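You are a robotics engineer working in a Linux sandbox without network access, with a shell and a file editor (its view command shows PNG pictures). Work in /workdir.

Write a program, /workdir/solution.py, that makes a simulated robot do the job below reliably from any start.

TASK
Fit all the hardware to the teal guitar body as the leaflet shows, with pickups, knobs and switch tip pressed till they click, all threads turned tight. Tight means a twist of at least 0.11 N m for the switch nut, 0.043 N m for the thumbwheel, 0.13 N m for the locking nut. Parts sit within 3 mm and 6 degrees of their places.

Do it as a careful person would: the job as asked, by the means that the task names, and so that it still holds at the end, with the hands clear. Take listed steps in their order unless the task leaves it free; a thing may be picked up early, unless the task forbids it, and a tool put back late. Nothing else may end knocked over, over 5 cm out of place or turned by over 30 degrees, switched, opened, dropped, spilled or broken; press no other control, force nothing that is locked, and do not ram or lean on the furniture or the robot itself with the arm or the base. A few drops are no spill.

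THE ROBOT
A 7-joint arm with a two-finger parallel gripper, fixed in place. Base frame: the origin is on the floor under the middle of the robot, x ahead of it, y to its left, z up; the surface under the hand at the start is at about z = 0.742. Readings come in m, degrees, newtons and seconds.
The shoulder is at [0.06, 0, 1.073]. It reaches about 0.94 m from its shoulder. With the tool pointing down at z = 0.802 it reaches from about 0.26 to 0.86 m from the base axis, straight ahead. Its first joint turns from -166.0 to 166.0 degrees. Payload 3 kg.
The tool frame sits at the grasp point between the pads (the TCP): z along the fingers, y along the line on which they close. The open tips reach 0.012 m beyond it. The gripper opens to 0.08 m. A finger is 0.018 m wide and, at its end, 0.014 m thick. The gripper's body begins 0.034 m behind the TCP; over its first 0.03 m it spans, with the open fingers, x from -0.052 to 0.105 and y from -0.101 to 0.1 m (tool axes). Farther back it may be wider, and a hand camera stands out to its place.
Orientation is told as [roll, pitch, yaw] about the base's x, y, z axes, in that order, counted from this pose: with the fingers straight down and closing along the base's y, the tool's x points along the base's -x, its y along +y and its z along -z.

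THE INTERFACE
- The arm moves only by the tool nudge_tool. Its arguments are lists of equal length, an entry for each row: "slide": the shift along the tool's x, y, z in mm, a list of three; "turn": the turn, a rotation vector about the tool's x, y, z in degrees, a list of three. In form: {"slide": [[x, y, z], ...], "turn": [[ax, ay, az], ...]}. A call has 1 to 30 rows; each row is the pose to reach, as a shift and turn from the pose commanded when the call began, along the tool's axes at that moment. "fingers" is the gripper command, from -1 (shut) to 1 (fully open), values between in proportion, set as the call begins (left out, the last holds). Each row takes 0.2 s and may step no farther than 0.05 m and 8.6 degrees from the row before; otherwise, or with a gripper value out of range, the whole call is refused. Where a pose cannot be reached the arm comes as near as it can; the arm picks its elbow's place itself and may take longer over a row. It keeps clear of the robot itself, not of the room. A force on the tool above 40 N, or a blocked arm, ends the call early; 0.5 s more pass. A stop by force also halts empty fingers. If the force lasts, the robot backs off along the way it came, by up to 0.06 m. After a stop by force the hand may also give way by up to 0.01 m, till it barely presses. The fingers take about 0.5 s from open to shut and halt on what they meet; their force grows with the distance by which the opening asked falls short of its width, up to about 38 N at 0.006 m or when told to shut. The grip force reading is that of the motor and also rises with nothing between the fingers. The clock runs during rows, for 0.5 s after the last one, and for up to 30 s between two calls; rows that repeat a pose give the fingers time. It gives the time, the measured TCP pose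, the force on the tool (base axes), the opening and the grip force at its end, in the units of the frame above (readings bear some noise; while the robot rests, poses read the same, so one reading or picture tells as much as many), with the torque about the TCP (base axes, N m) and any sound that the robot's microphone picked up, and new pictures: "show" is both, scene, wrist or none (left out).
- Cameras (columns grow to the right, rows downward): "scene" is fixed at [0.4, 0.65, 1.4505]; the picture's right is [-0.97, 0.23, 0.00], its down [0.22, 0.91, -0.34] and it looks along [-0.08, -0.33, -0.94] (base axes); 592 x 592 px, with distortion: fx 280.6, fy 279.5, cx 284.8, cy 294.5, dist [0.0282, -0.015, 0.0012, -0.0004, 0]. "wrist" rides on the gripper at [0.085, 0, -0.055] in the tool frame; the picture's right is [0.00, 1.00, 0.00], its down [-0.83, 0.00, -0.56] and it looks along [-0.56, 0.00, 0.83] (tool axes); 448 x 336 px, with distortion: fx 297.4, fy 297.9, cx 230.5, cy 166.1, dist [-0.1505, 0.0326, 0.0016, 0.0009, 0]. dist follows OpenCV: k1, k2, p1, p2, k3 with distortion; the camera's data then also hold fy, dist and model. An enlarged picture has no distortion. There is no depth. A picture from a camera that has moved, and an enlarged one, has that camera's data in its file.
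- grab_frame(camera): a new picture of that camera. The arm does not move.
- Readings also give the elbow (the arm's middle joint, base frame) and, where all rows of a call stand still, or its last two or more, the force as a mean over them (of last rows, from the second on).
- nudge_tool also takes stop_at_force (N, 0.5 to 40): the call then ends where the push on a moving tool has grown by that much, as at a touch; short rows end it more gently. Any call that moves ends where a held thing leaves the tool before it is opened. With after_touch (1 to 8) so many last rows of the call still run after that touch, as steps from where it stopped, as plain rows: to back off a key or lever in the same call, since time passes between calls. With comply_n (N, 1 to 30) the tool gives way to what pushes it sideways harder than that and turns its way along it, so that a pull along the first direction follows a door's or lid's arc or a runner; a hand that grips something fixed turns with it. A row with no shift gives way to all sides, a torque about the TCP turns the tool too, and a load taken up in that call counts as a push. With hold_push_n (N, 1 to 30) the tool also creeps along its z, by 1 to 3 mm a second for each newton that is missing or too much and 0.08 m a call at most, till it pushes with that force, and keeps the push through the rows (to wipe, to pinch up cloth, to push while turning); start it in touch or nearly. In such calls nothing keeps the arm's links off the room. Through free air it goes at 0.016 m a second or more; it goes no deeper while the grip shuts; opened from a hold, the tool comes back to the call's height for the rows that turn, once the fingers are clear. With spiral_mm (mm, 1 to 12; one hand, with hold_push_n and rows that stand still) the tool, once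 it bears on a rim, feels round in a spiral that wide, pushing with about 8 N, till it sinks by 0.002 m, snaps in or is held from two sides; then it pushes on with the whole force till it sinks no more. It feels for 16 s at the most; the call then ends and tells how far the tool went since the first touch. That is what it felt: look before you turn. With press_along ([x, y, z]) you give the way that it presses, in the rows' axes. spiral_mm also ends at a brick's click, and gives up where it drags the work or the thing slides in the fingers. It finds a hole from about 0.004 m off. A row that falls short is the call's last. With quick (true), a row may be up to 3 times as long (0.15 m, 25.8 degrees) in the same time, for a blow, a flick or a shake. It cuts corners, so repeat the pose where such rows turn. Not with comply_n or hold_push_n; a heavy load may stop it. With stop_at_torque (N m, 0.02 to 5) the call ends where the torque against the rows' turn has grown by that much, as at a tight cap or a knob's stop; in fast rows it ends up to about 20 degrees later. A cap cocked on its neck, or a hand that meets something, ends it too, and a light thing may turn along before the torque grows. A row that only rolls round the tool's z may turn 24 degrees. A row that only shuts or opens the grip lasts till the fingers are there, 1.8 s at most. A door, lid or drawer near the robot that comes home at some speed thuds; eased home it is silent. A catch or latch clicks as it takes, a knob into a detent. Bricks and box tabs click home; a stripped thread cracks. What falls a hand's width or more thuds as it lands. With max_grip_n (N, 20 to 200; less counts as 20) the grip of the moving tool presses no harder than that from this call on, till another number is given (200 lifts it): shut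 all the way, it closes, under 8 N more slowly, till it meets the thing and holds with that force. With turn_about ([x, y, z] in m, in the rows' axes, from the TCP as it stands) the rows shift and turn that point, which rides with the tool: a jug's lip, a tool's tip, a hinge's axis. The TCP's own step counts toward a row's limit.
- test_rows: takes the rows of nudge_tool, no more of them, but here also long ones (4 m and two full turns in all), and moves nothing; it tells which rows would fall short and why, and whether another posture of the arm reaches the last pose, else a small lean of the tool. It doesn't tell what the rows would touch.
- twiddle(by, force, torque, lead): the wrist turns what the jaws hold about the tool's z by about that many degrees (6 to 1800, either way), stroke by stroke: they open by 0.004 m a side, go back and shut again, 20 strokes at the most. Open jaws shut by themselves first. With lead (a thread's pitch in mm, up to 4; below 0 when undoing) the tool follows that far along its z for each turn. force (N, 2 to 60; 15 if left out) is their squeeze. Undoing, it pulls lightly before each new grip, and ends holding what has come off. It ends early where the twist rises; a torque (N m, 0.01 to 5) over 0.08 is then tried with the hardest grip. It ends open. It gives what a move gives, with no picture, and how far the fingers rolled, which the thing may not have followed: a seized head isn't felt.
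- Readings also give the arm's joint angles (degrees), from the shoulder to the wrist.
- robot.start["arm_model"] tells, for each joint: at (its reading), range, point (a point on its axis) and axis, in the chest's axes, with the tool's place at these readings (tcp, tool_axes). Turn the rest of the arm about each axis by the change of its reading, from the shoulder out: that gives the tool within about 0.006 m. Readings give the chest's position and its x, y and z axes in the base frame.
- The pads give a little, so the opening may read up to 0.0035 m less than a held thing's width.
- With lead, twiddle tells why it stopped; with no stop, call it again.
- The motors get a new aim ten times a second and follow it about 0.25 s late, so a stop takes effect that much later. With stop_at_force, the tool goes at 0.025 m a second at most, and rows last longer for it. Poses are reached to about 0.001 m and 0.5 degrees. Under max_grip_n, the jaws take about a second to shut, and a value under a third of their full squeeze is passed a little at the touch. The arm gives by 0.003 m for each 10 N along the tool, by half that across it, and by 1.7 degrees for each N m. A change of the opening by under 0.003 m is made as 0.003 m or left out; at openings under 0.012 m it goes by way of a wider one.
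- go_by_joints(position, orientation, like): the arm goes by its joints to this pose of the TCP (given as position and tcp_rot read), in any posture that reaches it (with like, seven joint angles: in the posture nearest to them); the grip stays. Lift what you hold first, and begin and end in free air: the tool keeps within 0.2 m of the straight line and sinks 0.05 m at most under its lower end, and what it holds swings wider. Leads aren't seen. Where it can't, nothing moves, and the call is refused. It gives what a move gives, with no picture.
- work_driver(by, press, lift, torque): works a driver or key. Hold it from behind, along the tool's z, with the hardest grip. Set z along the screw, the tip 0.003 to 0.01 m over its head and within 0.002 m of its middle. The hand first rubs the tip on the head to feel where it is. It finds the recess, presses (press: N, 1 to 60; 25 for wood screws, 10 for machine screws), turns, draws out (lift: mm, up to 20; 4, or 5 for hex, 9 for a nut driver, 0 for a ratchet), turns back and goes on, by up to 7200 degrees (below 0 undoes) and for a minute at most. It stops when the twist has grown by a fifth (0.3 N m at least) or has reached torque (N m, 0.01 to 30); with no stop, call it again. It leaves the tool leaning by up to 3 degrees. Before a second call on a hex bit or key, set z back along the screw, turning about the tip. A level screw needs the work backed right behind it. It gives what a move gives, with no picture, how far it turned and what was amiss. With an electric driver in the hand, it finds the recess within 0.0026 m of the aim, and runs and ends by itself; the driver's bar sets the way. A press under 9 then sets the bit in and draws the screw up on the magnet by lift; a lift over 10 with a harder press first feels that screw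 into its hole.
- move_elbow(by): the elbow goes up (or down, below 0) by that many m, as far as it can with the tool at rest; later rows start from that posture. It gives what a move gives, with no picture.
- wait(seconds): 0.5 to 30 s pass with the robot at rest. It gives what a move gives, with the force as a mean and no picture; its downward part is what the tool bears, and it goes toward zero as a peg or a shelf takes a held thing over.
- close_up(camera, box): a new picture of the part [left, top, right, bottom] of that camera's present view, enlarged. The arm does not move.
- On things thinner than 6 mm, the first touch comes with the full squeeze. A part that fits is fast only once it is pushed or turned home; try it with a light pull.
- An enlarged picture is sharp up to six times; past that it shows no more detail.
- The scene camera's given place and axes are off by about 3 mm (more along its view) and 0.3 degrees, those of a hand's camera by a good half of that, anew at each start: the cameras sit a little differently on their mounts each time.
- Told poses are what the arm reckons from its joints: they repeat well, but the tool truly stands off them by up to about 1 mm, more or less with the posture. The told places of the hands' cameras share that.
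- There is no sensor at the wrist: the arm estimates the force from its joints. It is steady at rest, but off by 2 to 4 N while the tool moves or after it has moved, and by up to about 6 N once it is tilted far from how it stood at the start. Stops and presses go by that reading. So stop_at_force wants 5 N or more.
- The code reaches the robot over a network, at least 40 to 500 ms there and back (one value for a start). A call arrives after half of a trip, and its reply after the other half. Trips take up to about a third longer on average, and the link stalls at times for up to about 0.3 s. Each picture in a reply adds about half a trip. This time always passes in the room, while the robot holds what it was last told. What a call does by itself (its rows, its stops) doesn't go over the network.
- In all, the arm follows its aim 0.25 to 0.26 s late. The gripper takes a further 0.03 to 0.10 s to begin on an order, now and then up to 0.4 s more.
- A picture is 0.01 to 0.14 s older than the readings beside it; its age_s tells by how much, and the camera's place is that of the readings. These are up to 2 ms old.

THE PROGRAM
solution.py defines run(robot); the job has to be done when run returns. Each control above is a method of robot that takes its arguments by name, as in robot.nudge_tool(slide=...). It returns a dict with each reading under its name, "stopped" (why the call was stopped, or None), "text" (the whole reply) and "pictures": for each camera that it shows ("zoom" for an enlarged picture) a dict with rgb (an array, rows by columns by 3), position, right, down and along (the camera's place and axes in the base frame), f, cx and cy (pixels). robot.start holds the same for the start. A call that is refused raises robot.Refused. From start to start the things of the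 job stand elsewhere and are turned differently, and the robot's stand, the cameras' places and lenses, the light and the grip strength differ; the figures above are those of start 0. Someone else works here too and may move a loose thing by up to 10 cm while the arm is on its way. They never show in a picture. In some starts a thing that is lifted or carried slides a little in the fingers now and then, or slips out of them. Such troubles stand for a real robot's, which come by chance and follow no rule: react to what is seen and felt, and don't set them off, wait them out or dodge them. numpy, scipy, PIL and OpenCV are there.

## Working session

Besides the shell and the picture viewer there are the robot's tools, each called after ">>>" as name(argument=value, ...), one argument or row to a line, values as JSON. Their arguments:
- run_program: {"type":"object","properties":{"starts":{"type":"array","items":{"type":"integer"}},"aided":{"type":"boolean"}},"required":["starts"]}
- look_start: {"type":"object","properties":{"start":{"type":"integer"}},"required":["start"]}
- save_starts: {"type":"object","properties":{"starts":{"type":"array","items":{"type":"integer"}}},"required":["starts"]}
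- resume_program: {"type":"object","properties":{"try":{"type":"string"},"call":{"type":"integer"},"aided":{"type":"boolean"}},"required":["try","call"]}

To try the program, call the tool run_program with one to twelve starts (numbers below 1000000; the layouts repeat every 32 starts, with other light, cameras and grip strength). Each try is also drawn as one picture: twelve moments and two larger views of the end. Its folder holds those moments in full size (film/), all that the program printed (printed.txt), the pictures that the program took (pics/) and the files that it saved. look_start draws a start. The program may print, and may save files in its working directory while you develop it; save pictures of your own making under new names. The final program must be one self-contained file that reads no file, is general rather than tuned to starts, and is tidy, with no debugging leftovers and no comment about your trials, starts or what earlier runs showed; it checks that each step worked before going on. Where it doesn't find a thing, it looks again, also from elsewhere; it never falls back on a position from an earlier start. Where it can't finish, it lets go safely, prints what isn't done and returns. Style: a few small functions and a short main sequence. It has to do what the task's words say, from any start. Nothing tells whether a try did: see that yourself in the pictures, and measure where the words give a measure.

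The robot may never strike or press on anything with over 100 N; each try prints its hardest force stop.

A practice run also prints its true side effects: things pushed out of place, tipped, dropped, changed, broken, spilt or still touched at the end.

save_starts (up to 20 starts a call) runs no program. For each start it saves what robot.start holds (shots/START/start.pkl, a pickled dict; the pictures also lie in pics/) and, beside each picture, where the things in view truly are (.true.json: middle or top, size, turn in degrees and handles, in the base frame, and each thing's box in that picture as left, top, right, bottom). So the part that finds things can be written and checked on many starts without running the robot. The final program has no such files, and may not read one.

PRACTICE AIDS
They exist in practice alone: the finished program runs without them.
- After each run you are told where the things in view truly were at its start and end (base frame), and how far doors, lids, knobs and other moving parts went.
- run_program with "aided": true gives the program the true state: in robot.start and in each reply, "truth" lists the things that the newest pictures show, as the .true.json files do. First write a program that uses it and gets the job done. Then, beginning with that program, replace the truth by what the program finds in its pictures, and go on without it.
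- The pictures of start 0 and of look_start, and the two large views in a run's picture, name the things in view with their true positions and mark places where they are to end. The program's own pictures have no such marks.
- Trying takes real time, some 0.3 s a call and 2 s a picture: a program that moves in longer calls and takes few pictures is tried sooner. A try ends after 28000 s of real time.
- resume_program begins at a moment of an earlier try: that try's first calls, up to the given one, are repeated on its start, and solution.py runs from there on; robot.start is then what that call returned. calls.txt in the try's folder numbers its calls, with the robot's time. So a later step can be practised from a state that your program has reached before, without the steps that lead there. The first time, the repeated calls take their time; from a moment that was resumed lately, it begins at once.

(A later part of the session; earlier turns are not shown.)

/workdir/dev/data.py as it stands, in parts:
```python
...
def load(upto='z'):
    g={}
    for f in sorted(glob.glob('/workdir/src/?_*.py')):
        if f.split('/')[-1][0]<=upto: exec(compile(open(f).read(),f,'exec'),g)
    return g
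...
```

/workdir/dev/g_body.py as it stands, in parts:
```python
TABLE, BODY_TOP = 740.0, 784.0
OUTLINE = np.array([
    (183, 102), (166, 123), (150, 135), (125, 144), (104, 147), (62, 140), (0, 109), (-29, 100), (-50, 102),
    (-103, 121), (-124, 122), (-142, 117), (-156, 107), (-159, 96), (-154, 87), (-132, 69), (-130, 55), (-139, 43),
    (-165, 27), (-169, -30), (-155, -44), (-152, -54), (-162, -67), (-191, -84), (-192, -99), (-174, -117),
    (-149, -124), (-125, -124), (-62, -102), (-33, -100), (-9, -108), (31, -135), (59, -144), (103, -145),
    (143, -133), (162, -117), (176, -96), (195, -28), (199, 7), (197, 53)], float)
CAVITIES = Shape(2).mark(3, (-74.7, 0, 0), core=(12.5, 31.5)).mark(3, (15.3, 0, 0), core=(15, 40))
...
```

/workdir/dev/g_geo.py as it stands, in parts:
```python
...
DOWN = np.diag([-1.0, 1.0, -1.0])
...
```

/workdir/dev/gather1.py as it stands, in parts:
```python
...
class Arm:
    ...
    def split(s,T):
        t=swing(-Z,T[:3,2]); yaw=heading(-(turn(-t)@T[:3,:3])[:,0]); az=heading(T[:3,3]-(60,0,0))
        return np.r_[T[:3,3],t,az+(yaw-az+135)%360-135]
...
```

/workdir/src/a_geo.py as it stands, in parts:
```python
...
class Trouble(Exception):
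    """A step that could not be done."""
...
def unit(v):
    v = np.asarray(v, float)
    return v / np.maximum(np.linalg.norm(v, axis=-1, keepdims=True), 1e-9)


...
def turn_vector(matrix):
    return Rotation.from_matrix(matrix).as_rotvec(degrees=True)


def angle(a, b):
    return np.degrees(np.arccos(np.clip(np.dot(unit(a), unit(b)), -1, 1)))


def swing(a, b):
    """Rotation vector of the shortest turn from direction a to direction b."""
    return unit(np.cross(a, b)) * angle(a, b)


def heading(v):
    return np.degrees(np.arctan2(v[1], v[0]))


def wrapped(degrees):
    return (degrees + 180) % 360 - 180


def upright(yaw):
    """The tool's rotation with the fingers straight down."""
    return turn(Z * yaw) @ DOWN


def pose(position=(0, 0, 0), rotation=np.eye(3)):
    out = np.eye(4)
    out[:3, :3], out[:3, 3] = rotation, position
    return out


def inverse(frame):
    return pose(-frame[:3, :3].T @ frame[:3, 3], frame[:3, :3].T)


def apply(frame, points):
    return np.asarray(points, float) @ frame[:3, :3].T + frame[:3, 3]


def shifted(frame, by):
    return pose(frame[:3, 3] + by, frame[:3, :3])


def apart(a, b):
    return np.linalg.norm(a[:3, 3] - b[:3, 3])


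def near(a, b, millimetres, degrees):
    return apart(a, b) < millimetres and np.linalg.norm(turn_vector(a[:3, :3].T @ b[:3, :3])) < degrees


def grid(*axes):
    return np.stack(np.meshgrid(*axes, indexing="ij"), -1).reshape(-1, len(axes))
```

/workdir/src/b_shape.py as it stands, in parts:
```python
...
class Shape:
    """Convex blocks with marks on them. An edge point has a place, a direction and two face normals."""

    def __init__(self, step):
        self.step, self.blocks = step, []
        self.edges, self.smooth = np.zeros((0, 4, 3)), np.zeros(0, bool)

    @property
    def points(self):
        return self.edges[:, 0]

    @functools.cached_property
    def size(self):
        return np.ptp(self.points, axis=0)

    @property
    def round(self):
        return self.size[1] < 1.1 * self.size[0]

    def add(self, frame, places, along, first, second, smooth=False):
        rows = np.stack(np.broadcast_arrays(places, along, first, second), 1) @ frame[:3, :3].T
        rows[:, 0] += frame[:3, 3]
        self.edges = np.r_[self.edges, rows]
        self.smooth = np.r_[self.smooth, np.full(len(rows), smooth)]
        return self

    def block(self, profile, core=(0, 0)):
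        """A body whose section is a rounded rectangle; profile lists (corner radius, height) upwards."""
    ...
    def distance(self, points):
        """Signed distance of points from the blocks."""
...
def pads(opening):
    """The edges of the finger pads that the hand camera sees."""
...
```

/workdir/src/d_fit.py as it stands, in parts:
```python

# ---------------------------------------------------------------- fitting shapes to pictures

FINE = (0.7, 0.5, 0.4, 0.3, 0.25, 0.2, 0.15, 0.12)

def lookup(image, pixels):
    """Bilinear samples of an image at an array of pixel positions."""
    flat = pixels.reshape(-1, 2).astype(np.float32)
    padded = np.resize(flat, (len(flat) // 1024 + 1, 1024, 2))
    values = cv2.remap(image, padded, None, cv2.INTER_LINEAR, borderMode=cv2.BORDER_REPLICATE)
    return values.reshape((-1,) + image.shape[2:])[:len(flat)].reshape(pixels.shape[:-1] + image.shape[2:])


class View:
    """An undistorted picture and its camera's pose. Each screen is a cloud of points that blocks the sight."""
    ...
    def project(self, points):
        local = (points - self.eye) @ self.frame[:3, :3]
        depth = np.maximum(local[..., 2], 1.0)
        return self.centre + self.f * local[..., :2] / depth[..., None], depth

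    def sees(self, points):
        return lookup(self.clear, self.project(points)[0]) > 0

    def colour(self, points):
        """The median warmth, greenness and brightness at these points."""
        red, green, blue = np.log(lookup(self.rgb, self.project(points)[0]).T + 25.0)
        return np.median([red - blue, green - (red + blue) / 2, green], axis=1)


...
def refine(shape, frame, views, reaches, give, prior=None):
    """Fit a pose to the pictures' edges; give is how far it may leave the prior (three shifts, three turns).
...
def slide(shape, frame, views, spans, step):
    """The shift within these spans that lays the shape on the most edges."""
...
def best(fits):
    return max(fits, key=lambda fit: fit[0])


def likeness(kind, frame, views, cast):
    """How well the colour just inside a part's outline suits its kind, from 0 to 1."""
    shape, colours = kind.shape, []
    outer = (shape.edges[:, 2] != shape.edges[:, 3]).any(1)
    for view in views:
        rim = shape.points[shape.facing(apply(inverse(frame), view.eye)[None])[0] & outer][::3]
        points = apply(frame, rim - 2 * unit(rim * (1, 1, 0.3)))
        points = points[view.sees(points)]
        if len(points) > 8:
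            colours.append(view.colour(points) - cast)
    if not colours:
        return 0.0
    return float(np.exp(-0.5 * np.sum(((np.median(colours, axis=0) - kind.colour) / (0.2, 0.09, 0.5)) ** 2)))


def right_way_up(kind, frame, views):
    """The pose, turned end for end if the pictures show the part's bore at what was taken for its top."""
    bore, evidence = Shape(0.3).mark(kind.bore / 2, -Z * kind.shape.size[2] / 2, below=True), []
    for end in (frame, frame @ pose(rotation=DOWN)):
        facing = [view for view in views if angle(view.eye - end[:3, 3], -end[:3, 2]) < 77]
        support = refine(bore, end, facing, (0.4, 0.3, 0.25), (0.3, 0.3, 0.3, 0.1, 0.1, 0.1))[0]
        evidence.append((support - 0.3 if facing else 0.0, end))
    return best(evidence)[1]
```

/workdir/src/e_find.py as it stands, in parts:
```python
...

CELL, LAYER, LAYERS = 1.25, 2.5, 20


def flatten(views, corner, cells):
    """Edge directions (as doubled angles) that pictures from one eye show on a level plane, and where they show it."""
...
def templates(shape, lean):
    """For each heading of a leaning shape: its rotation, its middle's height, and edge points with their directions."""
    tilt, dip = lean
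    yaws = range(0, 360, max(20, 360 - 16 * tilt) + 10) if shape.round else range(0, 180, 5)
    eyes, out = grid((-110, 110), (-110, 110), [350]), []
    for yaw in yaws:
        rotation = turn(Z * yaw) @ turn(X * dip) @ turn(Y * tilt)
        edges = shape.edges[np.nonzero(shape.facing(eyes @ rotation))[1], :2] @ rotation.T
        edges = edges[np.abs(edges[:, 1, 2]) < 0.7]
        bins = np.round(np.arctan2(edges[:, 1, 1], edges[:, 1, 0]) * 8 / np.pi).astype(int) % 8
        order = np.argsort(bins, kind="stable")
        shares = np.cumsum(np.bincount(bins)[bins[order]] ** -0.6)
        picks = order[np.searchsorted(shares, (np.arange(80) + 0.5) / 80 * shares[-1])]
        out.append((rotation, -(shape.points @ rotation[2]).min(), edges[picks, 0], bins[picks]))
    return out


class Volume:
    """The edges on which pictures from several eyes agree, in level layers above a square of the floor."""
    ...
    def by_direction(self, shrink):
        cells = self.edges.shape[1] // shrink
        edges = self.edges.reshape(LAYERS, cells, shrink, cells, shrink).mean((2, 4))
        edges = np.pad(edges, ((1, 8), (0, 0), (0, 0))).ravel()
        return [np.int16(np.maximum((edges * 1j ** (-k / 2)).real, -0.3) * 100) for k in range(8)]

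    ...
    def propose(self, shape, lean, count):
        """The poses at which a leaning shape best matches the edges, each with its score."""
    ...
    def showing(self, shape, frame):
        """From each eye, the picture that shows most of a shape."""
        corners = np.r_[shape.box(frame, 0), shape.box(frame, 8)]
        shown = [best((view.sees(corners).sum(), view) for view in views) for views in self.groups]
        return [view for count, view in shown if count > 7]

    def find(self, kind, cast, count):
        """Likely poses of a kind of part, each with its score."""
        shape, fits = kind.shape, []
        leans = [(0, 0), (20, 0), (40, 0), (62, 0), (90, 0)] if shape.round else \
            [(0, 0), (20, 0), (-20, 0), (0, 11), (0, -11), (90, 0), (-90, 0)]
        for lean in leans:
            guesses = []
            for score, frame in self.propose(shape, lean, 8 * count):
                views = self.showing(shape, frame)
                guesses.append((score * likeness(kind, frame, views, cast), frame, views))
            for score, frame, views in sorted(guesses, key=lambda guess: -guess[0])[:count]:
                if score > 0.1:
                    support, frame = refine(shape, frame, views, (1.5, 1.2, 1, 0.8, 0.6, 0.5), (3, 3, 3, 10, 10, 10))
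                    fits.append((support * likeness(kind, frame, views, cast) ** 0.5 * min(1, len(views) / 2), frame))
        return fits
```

```bash
cd /workdir/dev; sed -i 's/((1, 8), (0, 0), (0, 0))/((1, 12), (0, 0), (0, 0))/; s|max(20, 360 - 16 \* tilt) + 10)|360 // (1 + tilt // 5))|' ../src/e_find.py; OMP_NUM_THREADS=1 python3 t12.py 1 12 > /tmp/o1 & cd /workdir/dev; OMP_NUM_THREADS=1 python3 t12.py 2 27; wait; cat /tmp/o1
```

```text
start 2 55s 3s
  thumbwhe 0.59*4,3/0 0.56*3,2/0 0.24!volume knob ;  spacer 0.56*3,1/0 0.53*4,0/0 ;  tailpiec 0.39*3,1/0 0.35[-292.  -36.] 0.34[-292.    7.] 0.23[ 266. -145.] ;  locking  0.26*4,15/87 0.26[-335.  -22.] MISS [375. 126. -36.];  bridge 0.48*4,12/11 0.26[-208.   73.] 0.25[-222.  107.] ;  bridge p 0.72*4,1/0 0.27[-191.  109.] 0.22[190.  92.] 0.22[ 190. -111.] ;  neck pic 0.49*3,1/0 0.23[372. -36.] 0.18[341.  19.] ;  large ri 0.62*2,0/0 0.30[-291.  -31.] 0.29[381.  75.] 0.28[381. 187.] ;  small ri 0.64*2,0/0 0.24[-260.  148.] ;  washer 0.70*2,2/0 0.70*2,2/0 0.70*2,2/0 0.22[-302.   15.] ;  switch n 0.47*3,1/0 ;  switch t 0.37*4,94/90 ;  volume k 0.46[289. -52.] MISS [ 260. -174.  -37.];  tone kno 0.61[276.  45.] 0.58[ 258. -123.] 0.19[-183.   -8.] ;
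start 27 48s 2s
  thumbwhe 0.60*3,2/0 0.58*2,1/0 ;  spacer 0.60*2,3/0 0.53*3,3/0 0.24[303.  87.] 0.18[267. 128.] ;  tailpiec 0.45*1,0/0 0.31[-292.  -36.] ;  locking  0.51*2,2/0 0.26[-335.   -2.] 0.26[-335.  -21.] 0.22*5,11/130 ;  bridge 0.45*2,6/7 0.35[-285.   17.] ;  bridge p 0.72*1,7/7 0.33[-191.  109.] 0.23[207.  47.] 0.16[ 206. -112.] ;  neck pic 0.50*1,1/0 0.39[204. 268.] 0.22[-251.  138.] ;  large ri 0.71*1,1/0 0.25[-292.  -31.] 0.22[ 382. -144.] 0.17[-292.   10.] ;  small ri 0.71*2,0/0 0.38!large ring 0.25[383.  67.] 0.19[383. -62.] ;  washer 0.76*1,1/0 0.76*1,1/0 0.68*1,2/0 ;  switch n 0.57*2,1/0 ;  switch t 0.39*2,87/90 ;  volume k 0.57[ 347. -143.] 0.53*1,2/0 ;  tone kno 0.65[354. -90.] 0.65[ 273. -121.] 0.21[-187.    6.] 0.20[-434.   55.] ;
start 1 58s 3s
  thumbwhe 0.57*1,2/0 0.55*1,3/0 ;  spacer 0.56*2,3/0 0.46*1,3/0 0.25[-305.   11.] 0.18[307. 128.] ;  tailpiec 0.39*1,10/0 ;  locking  0.47*1,6/0 0.47*1,5/0 0.25[-346.  -19.] 0.20[-345.  -37.] ;  bridge 0.37*1,86/90 ;  bridge p 0.66*1,0/0 0.26[-192.  109.] 0.25[194. 111.] 0.24[ 191. -111.] ;  neck pic 0.42*1,8/8 ;  large ri 0.61*1,0/0 0.32[-309.   34.] 0.23[381.  26.] 0.22[380. 166.] ;  small ri 0.56*1,1/0 0.35[-317.   16.] 0.33!large ring 0.22[-310.  -29.] ;  washer 0.71*1,3/0 0.70*1,3/0 0.63*1,4/0 0.29[-360.   58.] ;  switch n 0.58*1,2/0 ;  switch t 0.44*1,1/180 ;  volume k 0.50*1,1/0 0.36[356. -29.] ;  tone kno 0.59[ 274. -178.] 0.57[289.  35.] 0.16!thumbwheel ;
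start 12 47s 2s
  thumbwhe 0.60*2,1/0 0.56*2,2/0 ;  spacer 0.66[265. 236.] 0.63[-183.   11.] 0.63[380. -65.] 0.45[-312.  197.] ;  tailpiec 0.51*1,2/0 0.29[-230.   85.] 0.25[ 386. -121.] 0.22[432. 317.] ;  locking  0.57*2,3/0 0.56*2,1/0 0.27!switch tip 0.21!switch tip ;  bridge 0.54*1,90/90 0.30[385.  45.] 0.26[-223.   97.] ;  bridge p 0.66*3,0/0 0.21[209.  54.] 0.19[ 193. -109.] 0.18[209. -28.] ;  neck pic 0.62*2,0/0 0.17[373. -24.] ;  large ri 0.82*2,0/0 0.30[-297.  -44.] ;  small ri 0.78*1,0/0 0.55!large ring 0.25[376.  85.] ;  washer 0.79*1,1/0 0.79*1,1/0 0.64*1,6/0 0.21[-173.   13.] ;  switch n 0.57*1,2/0 0.47[-304.  296.] 0.25[-325.  318.] 0.15[-331. -139.] ;  switch t 0.49*1,90/90 ;  volume k 0.51*1,0/0 0.51*1,0/0 ;  tone kno 0.69*1,0/0 0.66[ 270. -119.] 0.51[-180.   89.] 0.41[-175.  125.] ;
```

```bash
cd /workdir/src; python3 - <<'E'
s=open('b_shape.py').read()
s=s.replace('''    @property
    def round(self):''','''    @functools.cached_property
    def inner(self):
        """Some points just inside the outline."""
        rim = self.points[(self.edges[:, 2] != self.edges[:, 3]).any(1) & ~self.smooth]
        rim = rim[np.linspace(0, len(rim) - 1, 31).astype(int)]
        return rim - 2 * unit(rim * (1, 1, 0.3))

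    @property
    def round(self):''')
open('b_shape.py','w').write(s)
s=open('d_fit.py').read()
a=s.index('def likeness'); b=s.index('def right_way_up')
s=s[:a]+'''def likeness(kind, frames, views, cast):
    """For each pose: how well the colour just inside the outline suits the kind of part, from 0 to 1."""
    points = np.array([apply(frame, kind.shape.inner) for frame in frames])
    shown = np.array([view.sees(points).mean(1) > 0.8 for view in views])
    misfit = np.sum(((np.array([view.colour(points) for view in views]) - cast - kind.colour) / (0.3, 0.13, 0.75)) ** 2, -1)
    return (shown / (1 + misfit ** 2)).sum(0) / np.maximum(shown.sum(0), 1)


'''+s[b:]
s=s.replace('''        red, green, blue = np.log(lookup(self.rgb, self.project(points)[0]).T + 25.0)
        return np.median([red - blue, green - (red + blue) / 2, green], axis=1)
''','''        logs = np.log(lookup(self.rgb, self.project(points)[0]) + 25.0)
        return np.median(logs @ [(1, -0.5, 0), (0, 1, 1), (-1, -0.5, 0)], axis=-2)
''')
open('d_fit.py','w').write(s)
s=open('e_find.py').read()
a=s.index('    def find(')
s=s[:a]+'''    def find(self, kind, cast, count):
        """Likely poses of a kind of part at so many places, each with its score."""
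        shape, views, guesses = kind.shape, sum(self.groups, []), []
        for lean in ROUND_LEANS if shape.round else LONG_LEANS:
            guesses += self.propose(shape, lean, 8 * count)
        if not guesses:
            return []
        scores, frames = zip(*guesses)
        scores, places, fits = scores * likeness(kind, frames, views, cast), [], []
        for k in np.argsort(-scores):
            place = next((place for place in places if apart(place[0][1], frames[k]) < 9), None)
            if place:
                place.append((scores[k], frames[k]))
            elif len(places) < count and scores[k] > max(0.1, 0.4 * scores.max()):
                places.append([(scores[k], frames[k])])
        for place in places:
            views = self.showing(shape, place[0][1])
            support, frame = best(refine(shape, frame, views, COARSE, (3, 3, 3, 10, 10, 10))
                                  for score, frame in place[:6] if score > 0.6 * place[0][0])
            if len(views) > 1:
                fits.append((support * likeness(kind, [frame], views, cast)[0] ** 0.5, frame))
        return fits
'''
s=s.replace('CELL, LAYER, LAYERS = 1.25, 2.5, 20\n','''CELL, LAYER, LAYERS = 1.25, 2.5, 20
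ROUND_LEANS = [(0, 0), (20, 0), (40, 0), (62, 0), (90, 0)]
LONG_LEANS = [(0, 0), (20, 0), (-20, 0), (0, 11), (0, -11), (90, 0), (-90, 0)]
''')
open('e_find.py','w').write(s)
s=open('d_fit.py').read()
s=s.replace('FINE = (','COARSE = (1.5, 1.2, 1, 0.8, 0.6, 0.5)\nFINE = (')
open('d_fit.py','w').write(s)
E
cat > f_arm.py <<'E'


# ---------------------------------------------------------------- the arm

LENS = pose((85, 0, -55), np.array([[0, 1, 0], [-0.8273, 0, -0.5618], [-0.5618, 0, 0.8273]]).T)
PALM = np.r_[grid((-22, 0, 22), np.linspace(-101, 101, 21), [-34]),
             grid((-31, 31), np.linspace(-101, 101, 11), (-60, -90, -120)),
             grid((-52, -40), (-40, -20, 0, 20, 40), (-43, -85)),
             grid((40, 60, 80, 97), (-16, 0, 16), [-46]), grid([107], (-16, 0, 16), (-70, -90)),
             grid((-50, 50), (-50, 50), (-160, -220))]


def finger_points(inner, outer):
    """Points on the fingers, over the way their pads sweep between two openings."""
    side = np.r_[grid(np.linspace(-8, 8, 6), np.linspace(inner / 2 + 1, outer / 2 + 13, 8), [12]),
                 grid((-9, 9), np.linspace(inner / 2, outer / 2 + 14, 7), (9, -4)),
                 grid((-9, 0, 9), [outer / 2 + 14], [4]), grid((-9, 0, 9), [outer / 2 + 22], [-12]),
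                 grid((-9, 0, 9), [outer / 2 + 28], [-22])]
    return np.r_[side, side * (1, -1, 1)]


class Arm:
    """The robot's controls, with poses told in a frame of choice."""

    def __init__(self, robot):
        start = robot.start
        self.robot, self.optics = robot, start["pictures"]["wrist"]
        self.origin, self.mount, self.clicks = pose(), LENS, 0
        self.shoulder = (start["chest position"] + np.dot(start["arm_model"]["point"][0], start["chest axes"])) * 1000
        self.note(start)

    def note(self, reply):
        rotation = Rotation.from_euler("xyz", reply["tcp_rot"], degrees=True).as_matrix() @ DOWN
        self.tool = inverse(self.origin) @ pose(np.array(reply["position"]) * 1000, rotation)
        self.width, self.wrist = reply["grip_width"] * 1000, reply["joint angles"][6]
        self.stopped = reply["stopped"] or ""
        self.clicks += any(sound in str(reply.get("heard")) for sound in ("click", "snap"))

    def rebase(self, frame):
        """Tell poses in this frame from now on."""
        back = inverse(frame)
        self.origin, self.tool, self.shoulder = self.origin @ frame, back @ self.tool, apply(back, self.shoulder)

    def posture(self, tool, wrist=-45.0):
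        """Position, lean and yaw of a tool pose, the yaw unwrapped for a last joint near this angle."""
        lean = swing(-Z, tool[:3, 2])
        yaw, azimuth = heading(-(turn(-lean) @ tool[:3, 0])), heading(tool[:3, 3] - self.shoulder)
        return np.r_[tool[:3, 3], lean, azimuth - wrist + wrapped(yaw - azimuth + wrist)]

    def overreach(self, tool):
        """By how much a pose lies beyond the arm's stretch; below 0 where it is within it."""
        knuckle = tool[:3, 3] - 207 * tool[:3, 2] - self.shoulder
        return np.linalg.norm(knuckle - 88 * unit(knuckle - tool[:3, 2] * (knuckle @ tool[:3, 2]))) - 711

    def reaches(self, tool):
        twist = self.posture(tool)[6] - heading(tool[:3, 3] - self.shoulder)
        return self.overreach(tool) < 0 and -100 < twist < 192

    def path(self, goals, pace):
        """Poses in small steps from the present one through the goals."""
        poses, start = [], self.posture(self.tool, self.wrist)
        for end in map(self.posture, goals):
            span = end - start
            count = int(max(np.linalg.norm(span[:3]) / pace, (np.linalg.norm(span[3:6]) + abs(span[6])) / 8)) + 1
            poses += [pose(q[:3], turn(q[3:6]) @ upright(q[6])) for q in np.linspace(start, end, count + 1)[1:]]
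            start = end
        return poses

    def rows(self, poses, opening=None, **options):
        if opening is not None:
            options["fingers"] = float(np.clip(opening / 40 - 1, -1, 1))
        steps = [inverse(self.tool) @ step for step in poses]
        self.note(self.robot.nudge_tool(slide=[step[:3, 3].tolist() for step in steps],
                                        turn=[turn_vector(step[:3, :3]).tolist() for step in steps], **options))

    def move(self, *goals, pace=45.0, rest=1, **options):
        """Go through these poses, so many millimetres a row; tells whether the last was reached."""
        poses = self.path(goals, pace)
        poses += poses[-1:] * rest
        for first in range(0, len(poses), 28):
            rows = poses[first:first + 28]
            self.rows(rows if near(self.tool, rows[0], 49, 8.5) else [poses[first - 1]] + rows, **options)
            if self.stopped or not near(self.tool, rows[-1], 25, 6):
                return False
        return near(self.tool, goals[-1], 4, 3)

    def rise(self, by, **options):
        return self.move(shifted(self.tool, Z * by), **{"pace": 12, "rest": 0, **options})

    def grip(self, opening):
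        self.rows([self.tool], opening)

    def roll(self, by, sink, opening):
        """Set the fingers, then turn the upright tool clockwise about its axis as it sinks."""
        start, count = self.tool, int(abs(by) / 23) + 1
        shares = np.r_[0, 0, np.linspace(0, 1, count + 1)]
        self.rows([start @ pose(Z * sink * share, turn(Z * by * share)) for share in shares], opening)

    def shoot(self, points, screens=()):
        """An enlarged picture that takes in these points."""
        local = apply(inverse(self.tool @ self.mount), points)
        rays, lens = np.clip(local[:, :2] / np.maximum(local[:, 2:], 1), -1, 1), self.optics
        bend = np.polyval([lens["dist"][1], lens["dist"][0], 1], np.minimum((rays ** 2).sum(1, keepdims=True), 1.5))
        spots, size = (lens["cx"], lens["cy"]) + lens["f"] * rays * bend, np.array(lens["rgb"].shape[1::-1])
        low = np.clip(spots.min(0), 0, size - 40)
        box = np.r_[low, np.clip(spots.max(0), low + 40, size)]
        picture = self.robot.close_up(camera="wrist", box=box.tolist())["pictures"]["zoom"]
        axes = self.origin[:3, :3].T @ np.c_[picture["right"], picture["down"], picture["along"]]
        tool = pose(self.tool[:3, 3], Rotation.from_matrix(axes @ LENS[:3, :3].T).as_matrix())
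        fingers = [apply(tool, grid((-10, 10), (self.width / 2 + np.array([-1, 30])) * side, (13, -37))) for side in (-1, 1)]
        return View(picture, tool @ self.mount, fingers + list(screens))

    def shoot_hand(self, points):
        """The same for points in the tool's frame, and told in that frame."""
        view = self.shoot(apply(self.tool, points))
        return View(dict(rgb=view.rgb, f=view.f, cx=view.centre[0], cy=view.centre[1]), self.mount)
E
cat > g_bench.py <<'E'


# ---------------------------------------------------------------- the bench and moving about over it

MAP_CORNER, MAP_CELL, MAP_SIZE = np.array([-720.0, -380.0]), 2.0, (720, 380)
LEAFLETS = [np.concatenate([grid(np.linspace(*xs, 9), [y], (TABLE, z)) for y, z in np.linspace(*zip(ys, zs), 7)])
            for xs, ys, zs in KEEP_OUT[:2]]


class Part:
    """A piece of hardware, where it was last seen, and the grasps that have failed on it."""

    def __init__(self, name, frame, score):
        self.name, self.kind, self.shape = name, KINDS[name], KINDS[name].shape
        self.frame, self.score, self.failed = frame, score, []

    def covers(self, points, margin):
        return self.shape.distance(apply(inverse(self.frame), points)) < margin

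    def overlaps(self, other):
        return apart(self.frame, other.frame) < 110 and any(
            a.covers(apply(b.frame, b.shape.inner * 0.8), 0.5).any() for a, b in ((self, other), (other, self)))

    @property
    def tilt(self):
        return angle(self.frame[:3, 2], Z)


def map_cells(points):
    cells = np.round((points[..., :2] - MAP_CORNER) / MAP_CELL).astype(int)
    return tuple(np.moveaxis(np.clip(cells, 0, np.subtract(MAP_SIZE, 1)), -1, 0))


def bare_heights():
    """The heights of the bench with the bare body and the furniture on it."""
    heights = np.full(MAP_SIZE, TABLE, np.float32)
    cv2.fillPoly(heights, [np.int32(np.c_[map_cells(OUTLINE)[::-1]])], 0)
    for xs, ys, zs in KEEP_OUT:
        (left, right), (front, back) = map_cells(np.c_[xs, ys])
        heights[left:right + 1, front:back + 1] = np.linspace(*zs, back + 1 - front)
    for seat in POSTS + STUDS + POTS + [SWITCH]:
        points = seat.shape.points + seat.spot
        np.maximum.at(heights, map_cells(points), points[:, 2])
    return heights


class Relief:
    """A height map of all that the hand must not touch."""

    def __init__(self, bench, without=None):
        heights = bench.heights.copy()
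        clouds = [apply(part.frame, part.shape.points) for part in bench.loose + bench.fitted if part is not without]
        points = np.concatenate(clouds + [bench.clutter])
        np.maximum.at(heights, map_cells(points), points[:, 2])
        self.maps = [cv2.dilate(heights, cv2.getStructuringElement(cv2.MORPH_ELLIPSE, (k, k))) for k in (1, 3, 9)]

    def depths(self, points):
        """How deep the points dip into the map as it is, a little widened, and widened further."""
        cells = map_cells(points)
        return np.maximum([(heights[cells] - points[..., 2]).max() for heights in self.maps], 0)


class Bench:
    """What is known of the work: the parts, the measured seats and the things in the way."""

    def __init__(self, robot):
        self.arm, self.heights, self.clutter = Arm(robot), bare_heights(), np.zeros((0, 3))
        self.loose, self.fitted, self.seats, self.leads = [], [], {}, {}
        self.cast, self.load = np.zeros(3), None

    def lose(self, part, place):
        """Forget a part that is not where it was taken to be, and keep the place as a lead."""
        self.loose = [other for other in self.loose if other is not part]
        self.leads.setdefault(part.name, []).append(place[:2])


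def travel(bench, goal, **options):
    """Go to a pose by the simplest way that keeps the hand and its load clear."""
    arm, relief = bench.arm, Relief(bench)
    hand = np.r_[PALM, finger_points(0, arm.width), finger_points(*[options.get("opening", arm.width)] * 2)]
    if bench.load:
        hand = np.r_[hand, apply(bench.load.frame, bench.load.shape.inner)]

    def raised(tool, level, front):
        return pose((tool[0, 3], min(tool[1, 3], front), max(tool[2, 3], level)), tool[:3, :3])

    def cost(way):
        poses = arm.path(way, 16)
        strain = sum(max(arm.overreach(tool), 0) for tool in poses)
        return 5 * strain + sum(relief.depths(apply(tool, hand) - Z * 8)[2] for tool in poses)

    ways = [[goal]] + [[raised(arm.tool, level, np.inf), raised(arm.tool, level, front),
                        raised(goal, level, front), raised(goal, level, np.inf), goal]
                       for front in (np.inf, 90, 0) for level in (20, 70, 130)]
    costs = []
    for way in ways:
        costs.append(cost(way) + len(costs))
        if costs[-1] < len(costs):
            break
    return arm.move(*ways[int(np.argmin(costs))], **options)


def viewpoints(bench, target, distance, slant, count):
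    """Tool poses from which the camera looks at a target from well-spread sides."""
    arm, relief, options = bench.arm, Relief(bench), []
    hand, gaze = np.r_[PALM, finger_points(80, 80)], turn(-Y * 28) @ Z
    for side in range(0, 360, 15):
        for roll, lean in ((0, slant), (40, slant), (-40, slant), (80, slant), (-80, slant), (0, slant + 15),
                           (60, slant + 15), (-60, slant + 15), (110, slant), (-110, slant)):
            back, rotation = turn(Z * side) @ turn(Y * lean) @ Z, upright(side + 180 + roll)
            rotation = turn(swing(rotation @ gaze, -back)) @ rotation
            tool = pose(target + back * distance - rotation @ LENS[:3, 3], rotation)
            sight = target + np.outer(np.linspace(35, distance, 20), back) - Z * 8
            if arm.reaches(tool) and not relief.depths(np.r_[apply(tool, hand) - Z * 15, sight])[2]:
                options.append((side, tool, abs(roll) / 5 + lean - slant + abs(wrapped(side + 90)) / 15))
                break
    chosen = []

    def merit(option):
        return min([abs(wrapped(option[0] - side)) for side, _, _ in chosen] + [90]) - option[2]

    for _ in range(min(count, len(options))):
        chosen.append(max(options, key=merit))
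    for _ in range(len(chosen)):
        chosen.pop(0)
        chosen.append(max(options, key=merit))
    tools = sorted((tool for _, tool, _ in chosen), key=lambda tool: arm.posture(tool)[6])
    yaw = arm.posture(arm.tool, arm.wrist)[6]
    return min(tools, tools[::-1], key=lambda order: sum(abs(arm.posture(tool)[6] - yaw) for tool in order[:1]))


def photograph(bench, boxes, distance, slant, count):
    """Pictures of these clouds of points from several sides, a list for each side."""
    groups = []
    for tool in viewpoints(bench, np.concatenate(boxes).mean(0), distance, slant, count):
        travel(bench, tool, rest=2, opening=80)
        groups.append([bench.arm.shoot(box, LEAFLETS) for box in boxes])
    return groups


def close_views(bench, shape, frame, margin, count=2):
    return sum(photograph(bench, [shape.box(frame, margin)], 150 + shape.size[1] / 4, 33, count), [])
E
cat > h_look.py <<'E'


# ---------------------------------------------------------------- finding the body, the seats and the parts

def teal_patch(picture):
    """How well, and at what pose in the base frame, the body's outline covers teal in a plain picture."""
    axis = np.arange(-1000, 1000, 5.0)
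    rays = grid(axis, axis, [BODY_TOP - 6]).reshape(len(axis), -1, 3) - np.array(picture["position"]) * 1000
    rays = rays @ np.c_[picture["right"], picture["down"]] / np.maximum(rays @ picture["along"], 1)[..., None]
    bend = np.polyval([picture["dist"][1], picture["dist"][0], 1], np.minimum((rays ** 2).sum(-1, keepdims=True), 2.2))
    pixels = np.clip((picture["cx"], picture["cy"]) + picture["f"] * rays * bend, -9, 9999)
    inside = ((pixels > 0) & (pixels < picture["rgb"].shape[1::-1])).all(-1)
    hue, saturation, value = cv2.split(cv2.cvtColor(lookup(picture["rgb"], pixels), cv2.COLOR_RGB2HSV))
    teal = (inside & (hue > 50) & (hue < 93) & (saturation > 45) & (value > 50)).T.astype(np.float32)
    fits = []
    for yaw in range(0, 360, 3):
        corners = np.int32((OUTLINE @ turn(Z * yaw)[:2, :2].T / 5 + 50) * 16)
        body = cv2.fillPoly(np.zeros((101, 101), np.float32), [corners], 1, shift=4)
        rim = cv2.dilate(body, np.ones((9, 9))) - body
        _, score, _, spot = cv2.minMaxLoc(cv2.filter2D(teal, -1, body / body.sum() - 0.7 * rim / rim.sum()))
        fits.append((score, pose((*axis[list(spot)], BODY_TOP), turn(Z * yaw))))
    return best(fits)


def sight_body(arm):
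    """The body's rough pose from the scene camera, or else from the hand camera as the arm looks about."""
    start, fits = arm.tool, [teal_patch(arm.robot.start["pictures"]["scene"])]
    for sweep in (-25, 25, -50, 50):
        if best(fits)[0] > 0.45:
            break
        arm.move(pose(rotation=turn(Z * sweep)) @ start)
        fits += [teal_patch(arm.robot.grab_frame(camera=camera)["pictures"][camera]) for camera in ("scene", "wrist")]
    return best(fits)[1]


def calibrate(bench):
    """Find how the hand camera sits on its mount from a sight of the finger pads against the body."""
    arm, fits = bench.arm, []
    for yaw in (180, 90, 20):
        travel(bench, pose((50, 0, 85), upright(yaw) @ turn(Y * 44)), rest=2, opening=80)
        shape = pads(arm.width)
        views = [arm.shoot_hand(Y * side * (arm.width / 2 + 7) + grid(*[(-14, 14)] * 3)) for side in (-1, 1)]
        seen = slide(shape, pose(), views, (7, 7, 7), 1.0)
        fits.append(refine(shape, seen, views, (1, 0.8) + FINE, (3, 3, 3, 0.02, 0.02, 0.02), pose()))
        if fits[-1][0] > 0.55:
            break
    arm.mount = inverse(best(fits)[1]) @ LENS


def find_body(bench):
    """Make the body's frame the working one, fixed by the two pickup cavities."""
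    arm, outlines = bench.arm, Shape(2.0)
    for seat in CAVITIES:
        outlines.add(pose(seat.spot), *seat.shape.edges[::2].transpose(1, 0, 2))
    arm.rebase(sight_body(arm))
    calibrate(bench)
    for span in (60, 90, 120):
        views = sum(photograph(bench, [outlines.box(pose(), (span - 10, span - 10, 0))], 240 + span, 22, 2), [])
        guesses = [slide(outlines, pose(rotation=turn(Z * yaw)), views, (span, span, 0), 3.0) for yaw in range(-6, 7, 3)]
        support, body = best(refine(outlines, guess, views, (3, 2) + COARSE, (20, 20, 1, 0.02, 0.02, 9)) for guess in guesses)
        if support > 0.45:
            top = apply(body, grid(np.linspace(-110, 60, 18), (-55, 55), [0]))
            bench.cast = np.mean([view.colour(top) for view in views], axis=0) - TEAL
            return arm.rebase(pose(body[:3, 3], turn(Z * heading(body[:3, 0]))))
    raise Trouble("the guitar body was not found")


def measure_seat(bench, seat):
    """Where a post, stud, shaft or cavity stands, measured from close by while it is still bare."""
    nominal = pose(seat.spot)
    for count in (2, 3, 4):
        if seat in bench.seats:
            break
        views = close_views(bench, seat.shape, nominal, 7, count)
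        guess = slide(seat.shape, nominal, views, (3.5, 3.5, 1.5), 0.7)
        support, frame = refine(seat.shape, guess, views, FINE, (3, 3, 1, 0.1, 0.1, 0.1 if seat.shape.round else 1))
        if support > 0.3:
            bench.seats[seat] = frame
    if seat not in bench.seats:
        raise Trouble("its place on the body was not found")
    return bench.seats[seat]


def measure_place(bench, step):
    """The pose on the body's top over which a step's part belongs."""
    frames = [measure_seat(bench, seat) for seat in step.seats]
    along = frames[0][:3, 3] - frames[1][:3, 3] if len(frames) == 2 else frames[0][:3, 1]
    return pose(np.mean(frames, axis=0)[:3, 3], turn(Z * (heading(along) - 90)))


def missing(bench):
    """How many parts of each kind are still to be fitted."""
    return collections.Counter(step.name for step in STEPS) - collections.Counter(part.name for part in bench.fitted)


def survey(bench, centre):
    """Photograph a patch of the bench and bring the parts and obstacles known in it up to date."""
    half = 160
    quarters = [grid((-15 * i, half * i), (-15 * j, half * j), (TABLE, TABLE + 25)) + (*centre, 0)
                for i in (-1, 1) for j in (-1, 1)]
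    groups = photograph(bench, quarters, 385, 24, 4)
    on_body = (np.abs(centre) < (300, 280)).all()
    volumes = [Volume(groups, centre, half, floor) for floor in (TABLE, -1.0)[:1 + on_body]]
    found = [Part(name, frame, score) for name, count in missing(bench).items() for volume in volumes
             for score, frame in volume.find(KINDS[name], bench.cast, count + 2) if score > 0.15]
    found = [part for part in found if abs(bench.heights[map_cells(part.frame[:3, 3])] + 10 - part.frame[2, 3]) < 32]
    found += [part for part in bench.loose if np.abs(part.frame[:2, 3] - centre).max() > half - 60]
    bench.loose = []
    for part in sorted(found, key=lambda part: -part.score):
        alike = sum(other.name == part.name for other in bench.loose)
        if alike < 5 and not any(part.overlaps(other) for other in bench.loose + bench.fitted):
            bench.loose.append(part)
    ridges = volumes[0].ridges()
    ridges = ridges[np.abs(ridges[:, :2] - centre).max(1) < half - 25]
    bench.clutter = np.r_[bench.clutter[np.abs(bench.clutter[:, :2] - centre).max(1) >= half - 25], ridges]


def inspect(bench, part):
    """Measure a part from close by; tells whether it is there."""
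    shape, give = part.shape, (3, 3, 3, 10, 10, 10)
    views = close_views(bench, shape, part.frame, 12, 2 if part.tilt < 15 and part.score > 0.4 else 3)
    if len(views) < 2:
        return False
    guesses = [refine(shape, slide(shape, part.frame, views, (4, 4, 3), 1.0), views, COARSE[2:], give)]
    if guesses[0][0] < 0.6:
        floor = max(apply(part.frame, shape.points)[:, 2].min() - 9, TABLE)
        volume = Volume([[view] for view in views], part.frame[:2, 3], shape.size[1] / 2 + 25, floor)
        guesses += volume.find(part.kind, bench.cast, 2)
    support, frame = best(refine(shape, guess, views, FINE, give) for _, guess in guesses)
    part.score = support * likeness(part.kind, [frame], views, bench.cast)[0] ** 0.3
    if part.score < 0.22:
        return False
    part.frame = right_way_up(part.kind, frame, views) if part.kind.bore else frame
    if shape.round and not part.kind.bore and part.tilt > 90:
        part.frame = frame @ pose(rotation=DOWN)
    return True


def locate(bench, name):
    """A loose part of this name, measured from close by; the search widens until one is found."""
    patches, refuted = list(PATCHES[:4] * bool(bench.fitted) + PATCHES[4:]), []
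    for _ in range(30):
        parts = [part for part in bench.loose if part.name == name
                 and sum(apart(part.frame, frame) < 15 for frame in refuted) < 2]
        part = max(parts, key=lambda part: part.score, default=None)
        if bench.leads.get(name) and not (part and part.score > 0.4):
            survey(bench, bench.leads[name].pop())
        elif part:
            promising = part.score > 0.4
            if inspect(bench, part):
                return part
            refuted += [part.frame] * (1 if promising else 2)
            bench.loose.remove(part)
            if promising:
                bench.lose(part, part.frame[:3, 3])
        elif patches:
            survey(bench, patches.pop(0))
        else:
            break
    raise Trouble("it was not found")
E
```

```text
(no output)
```

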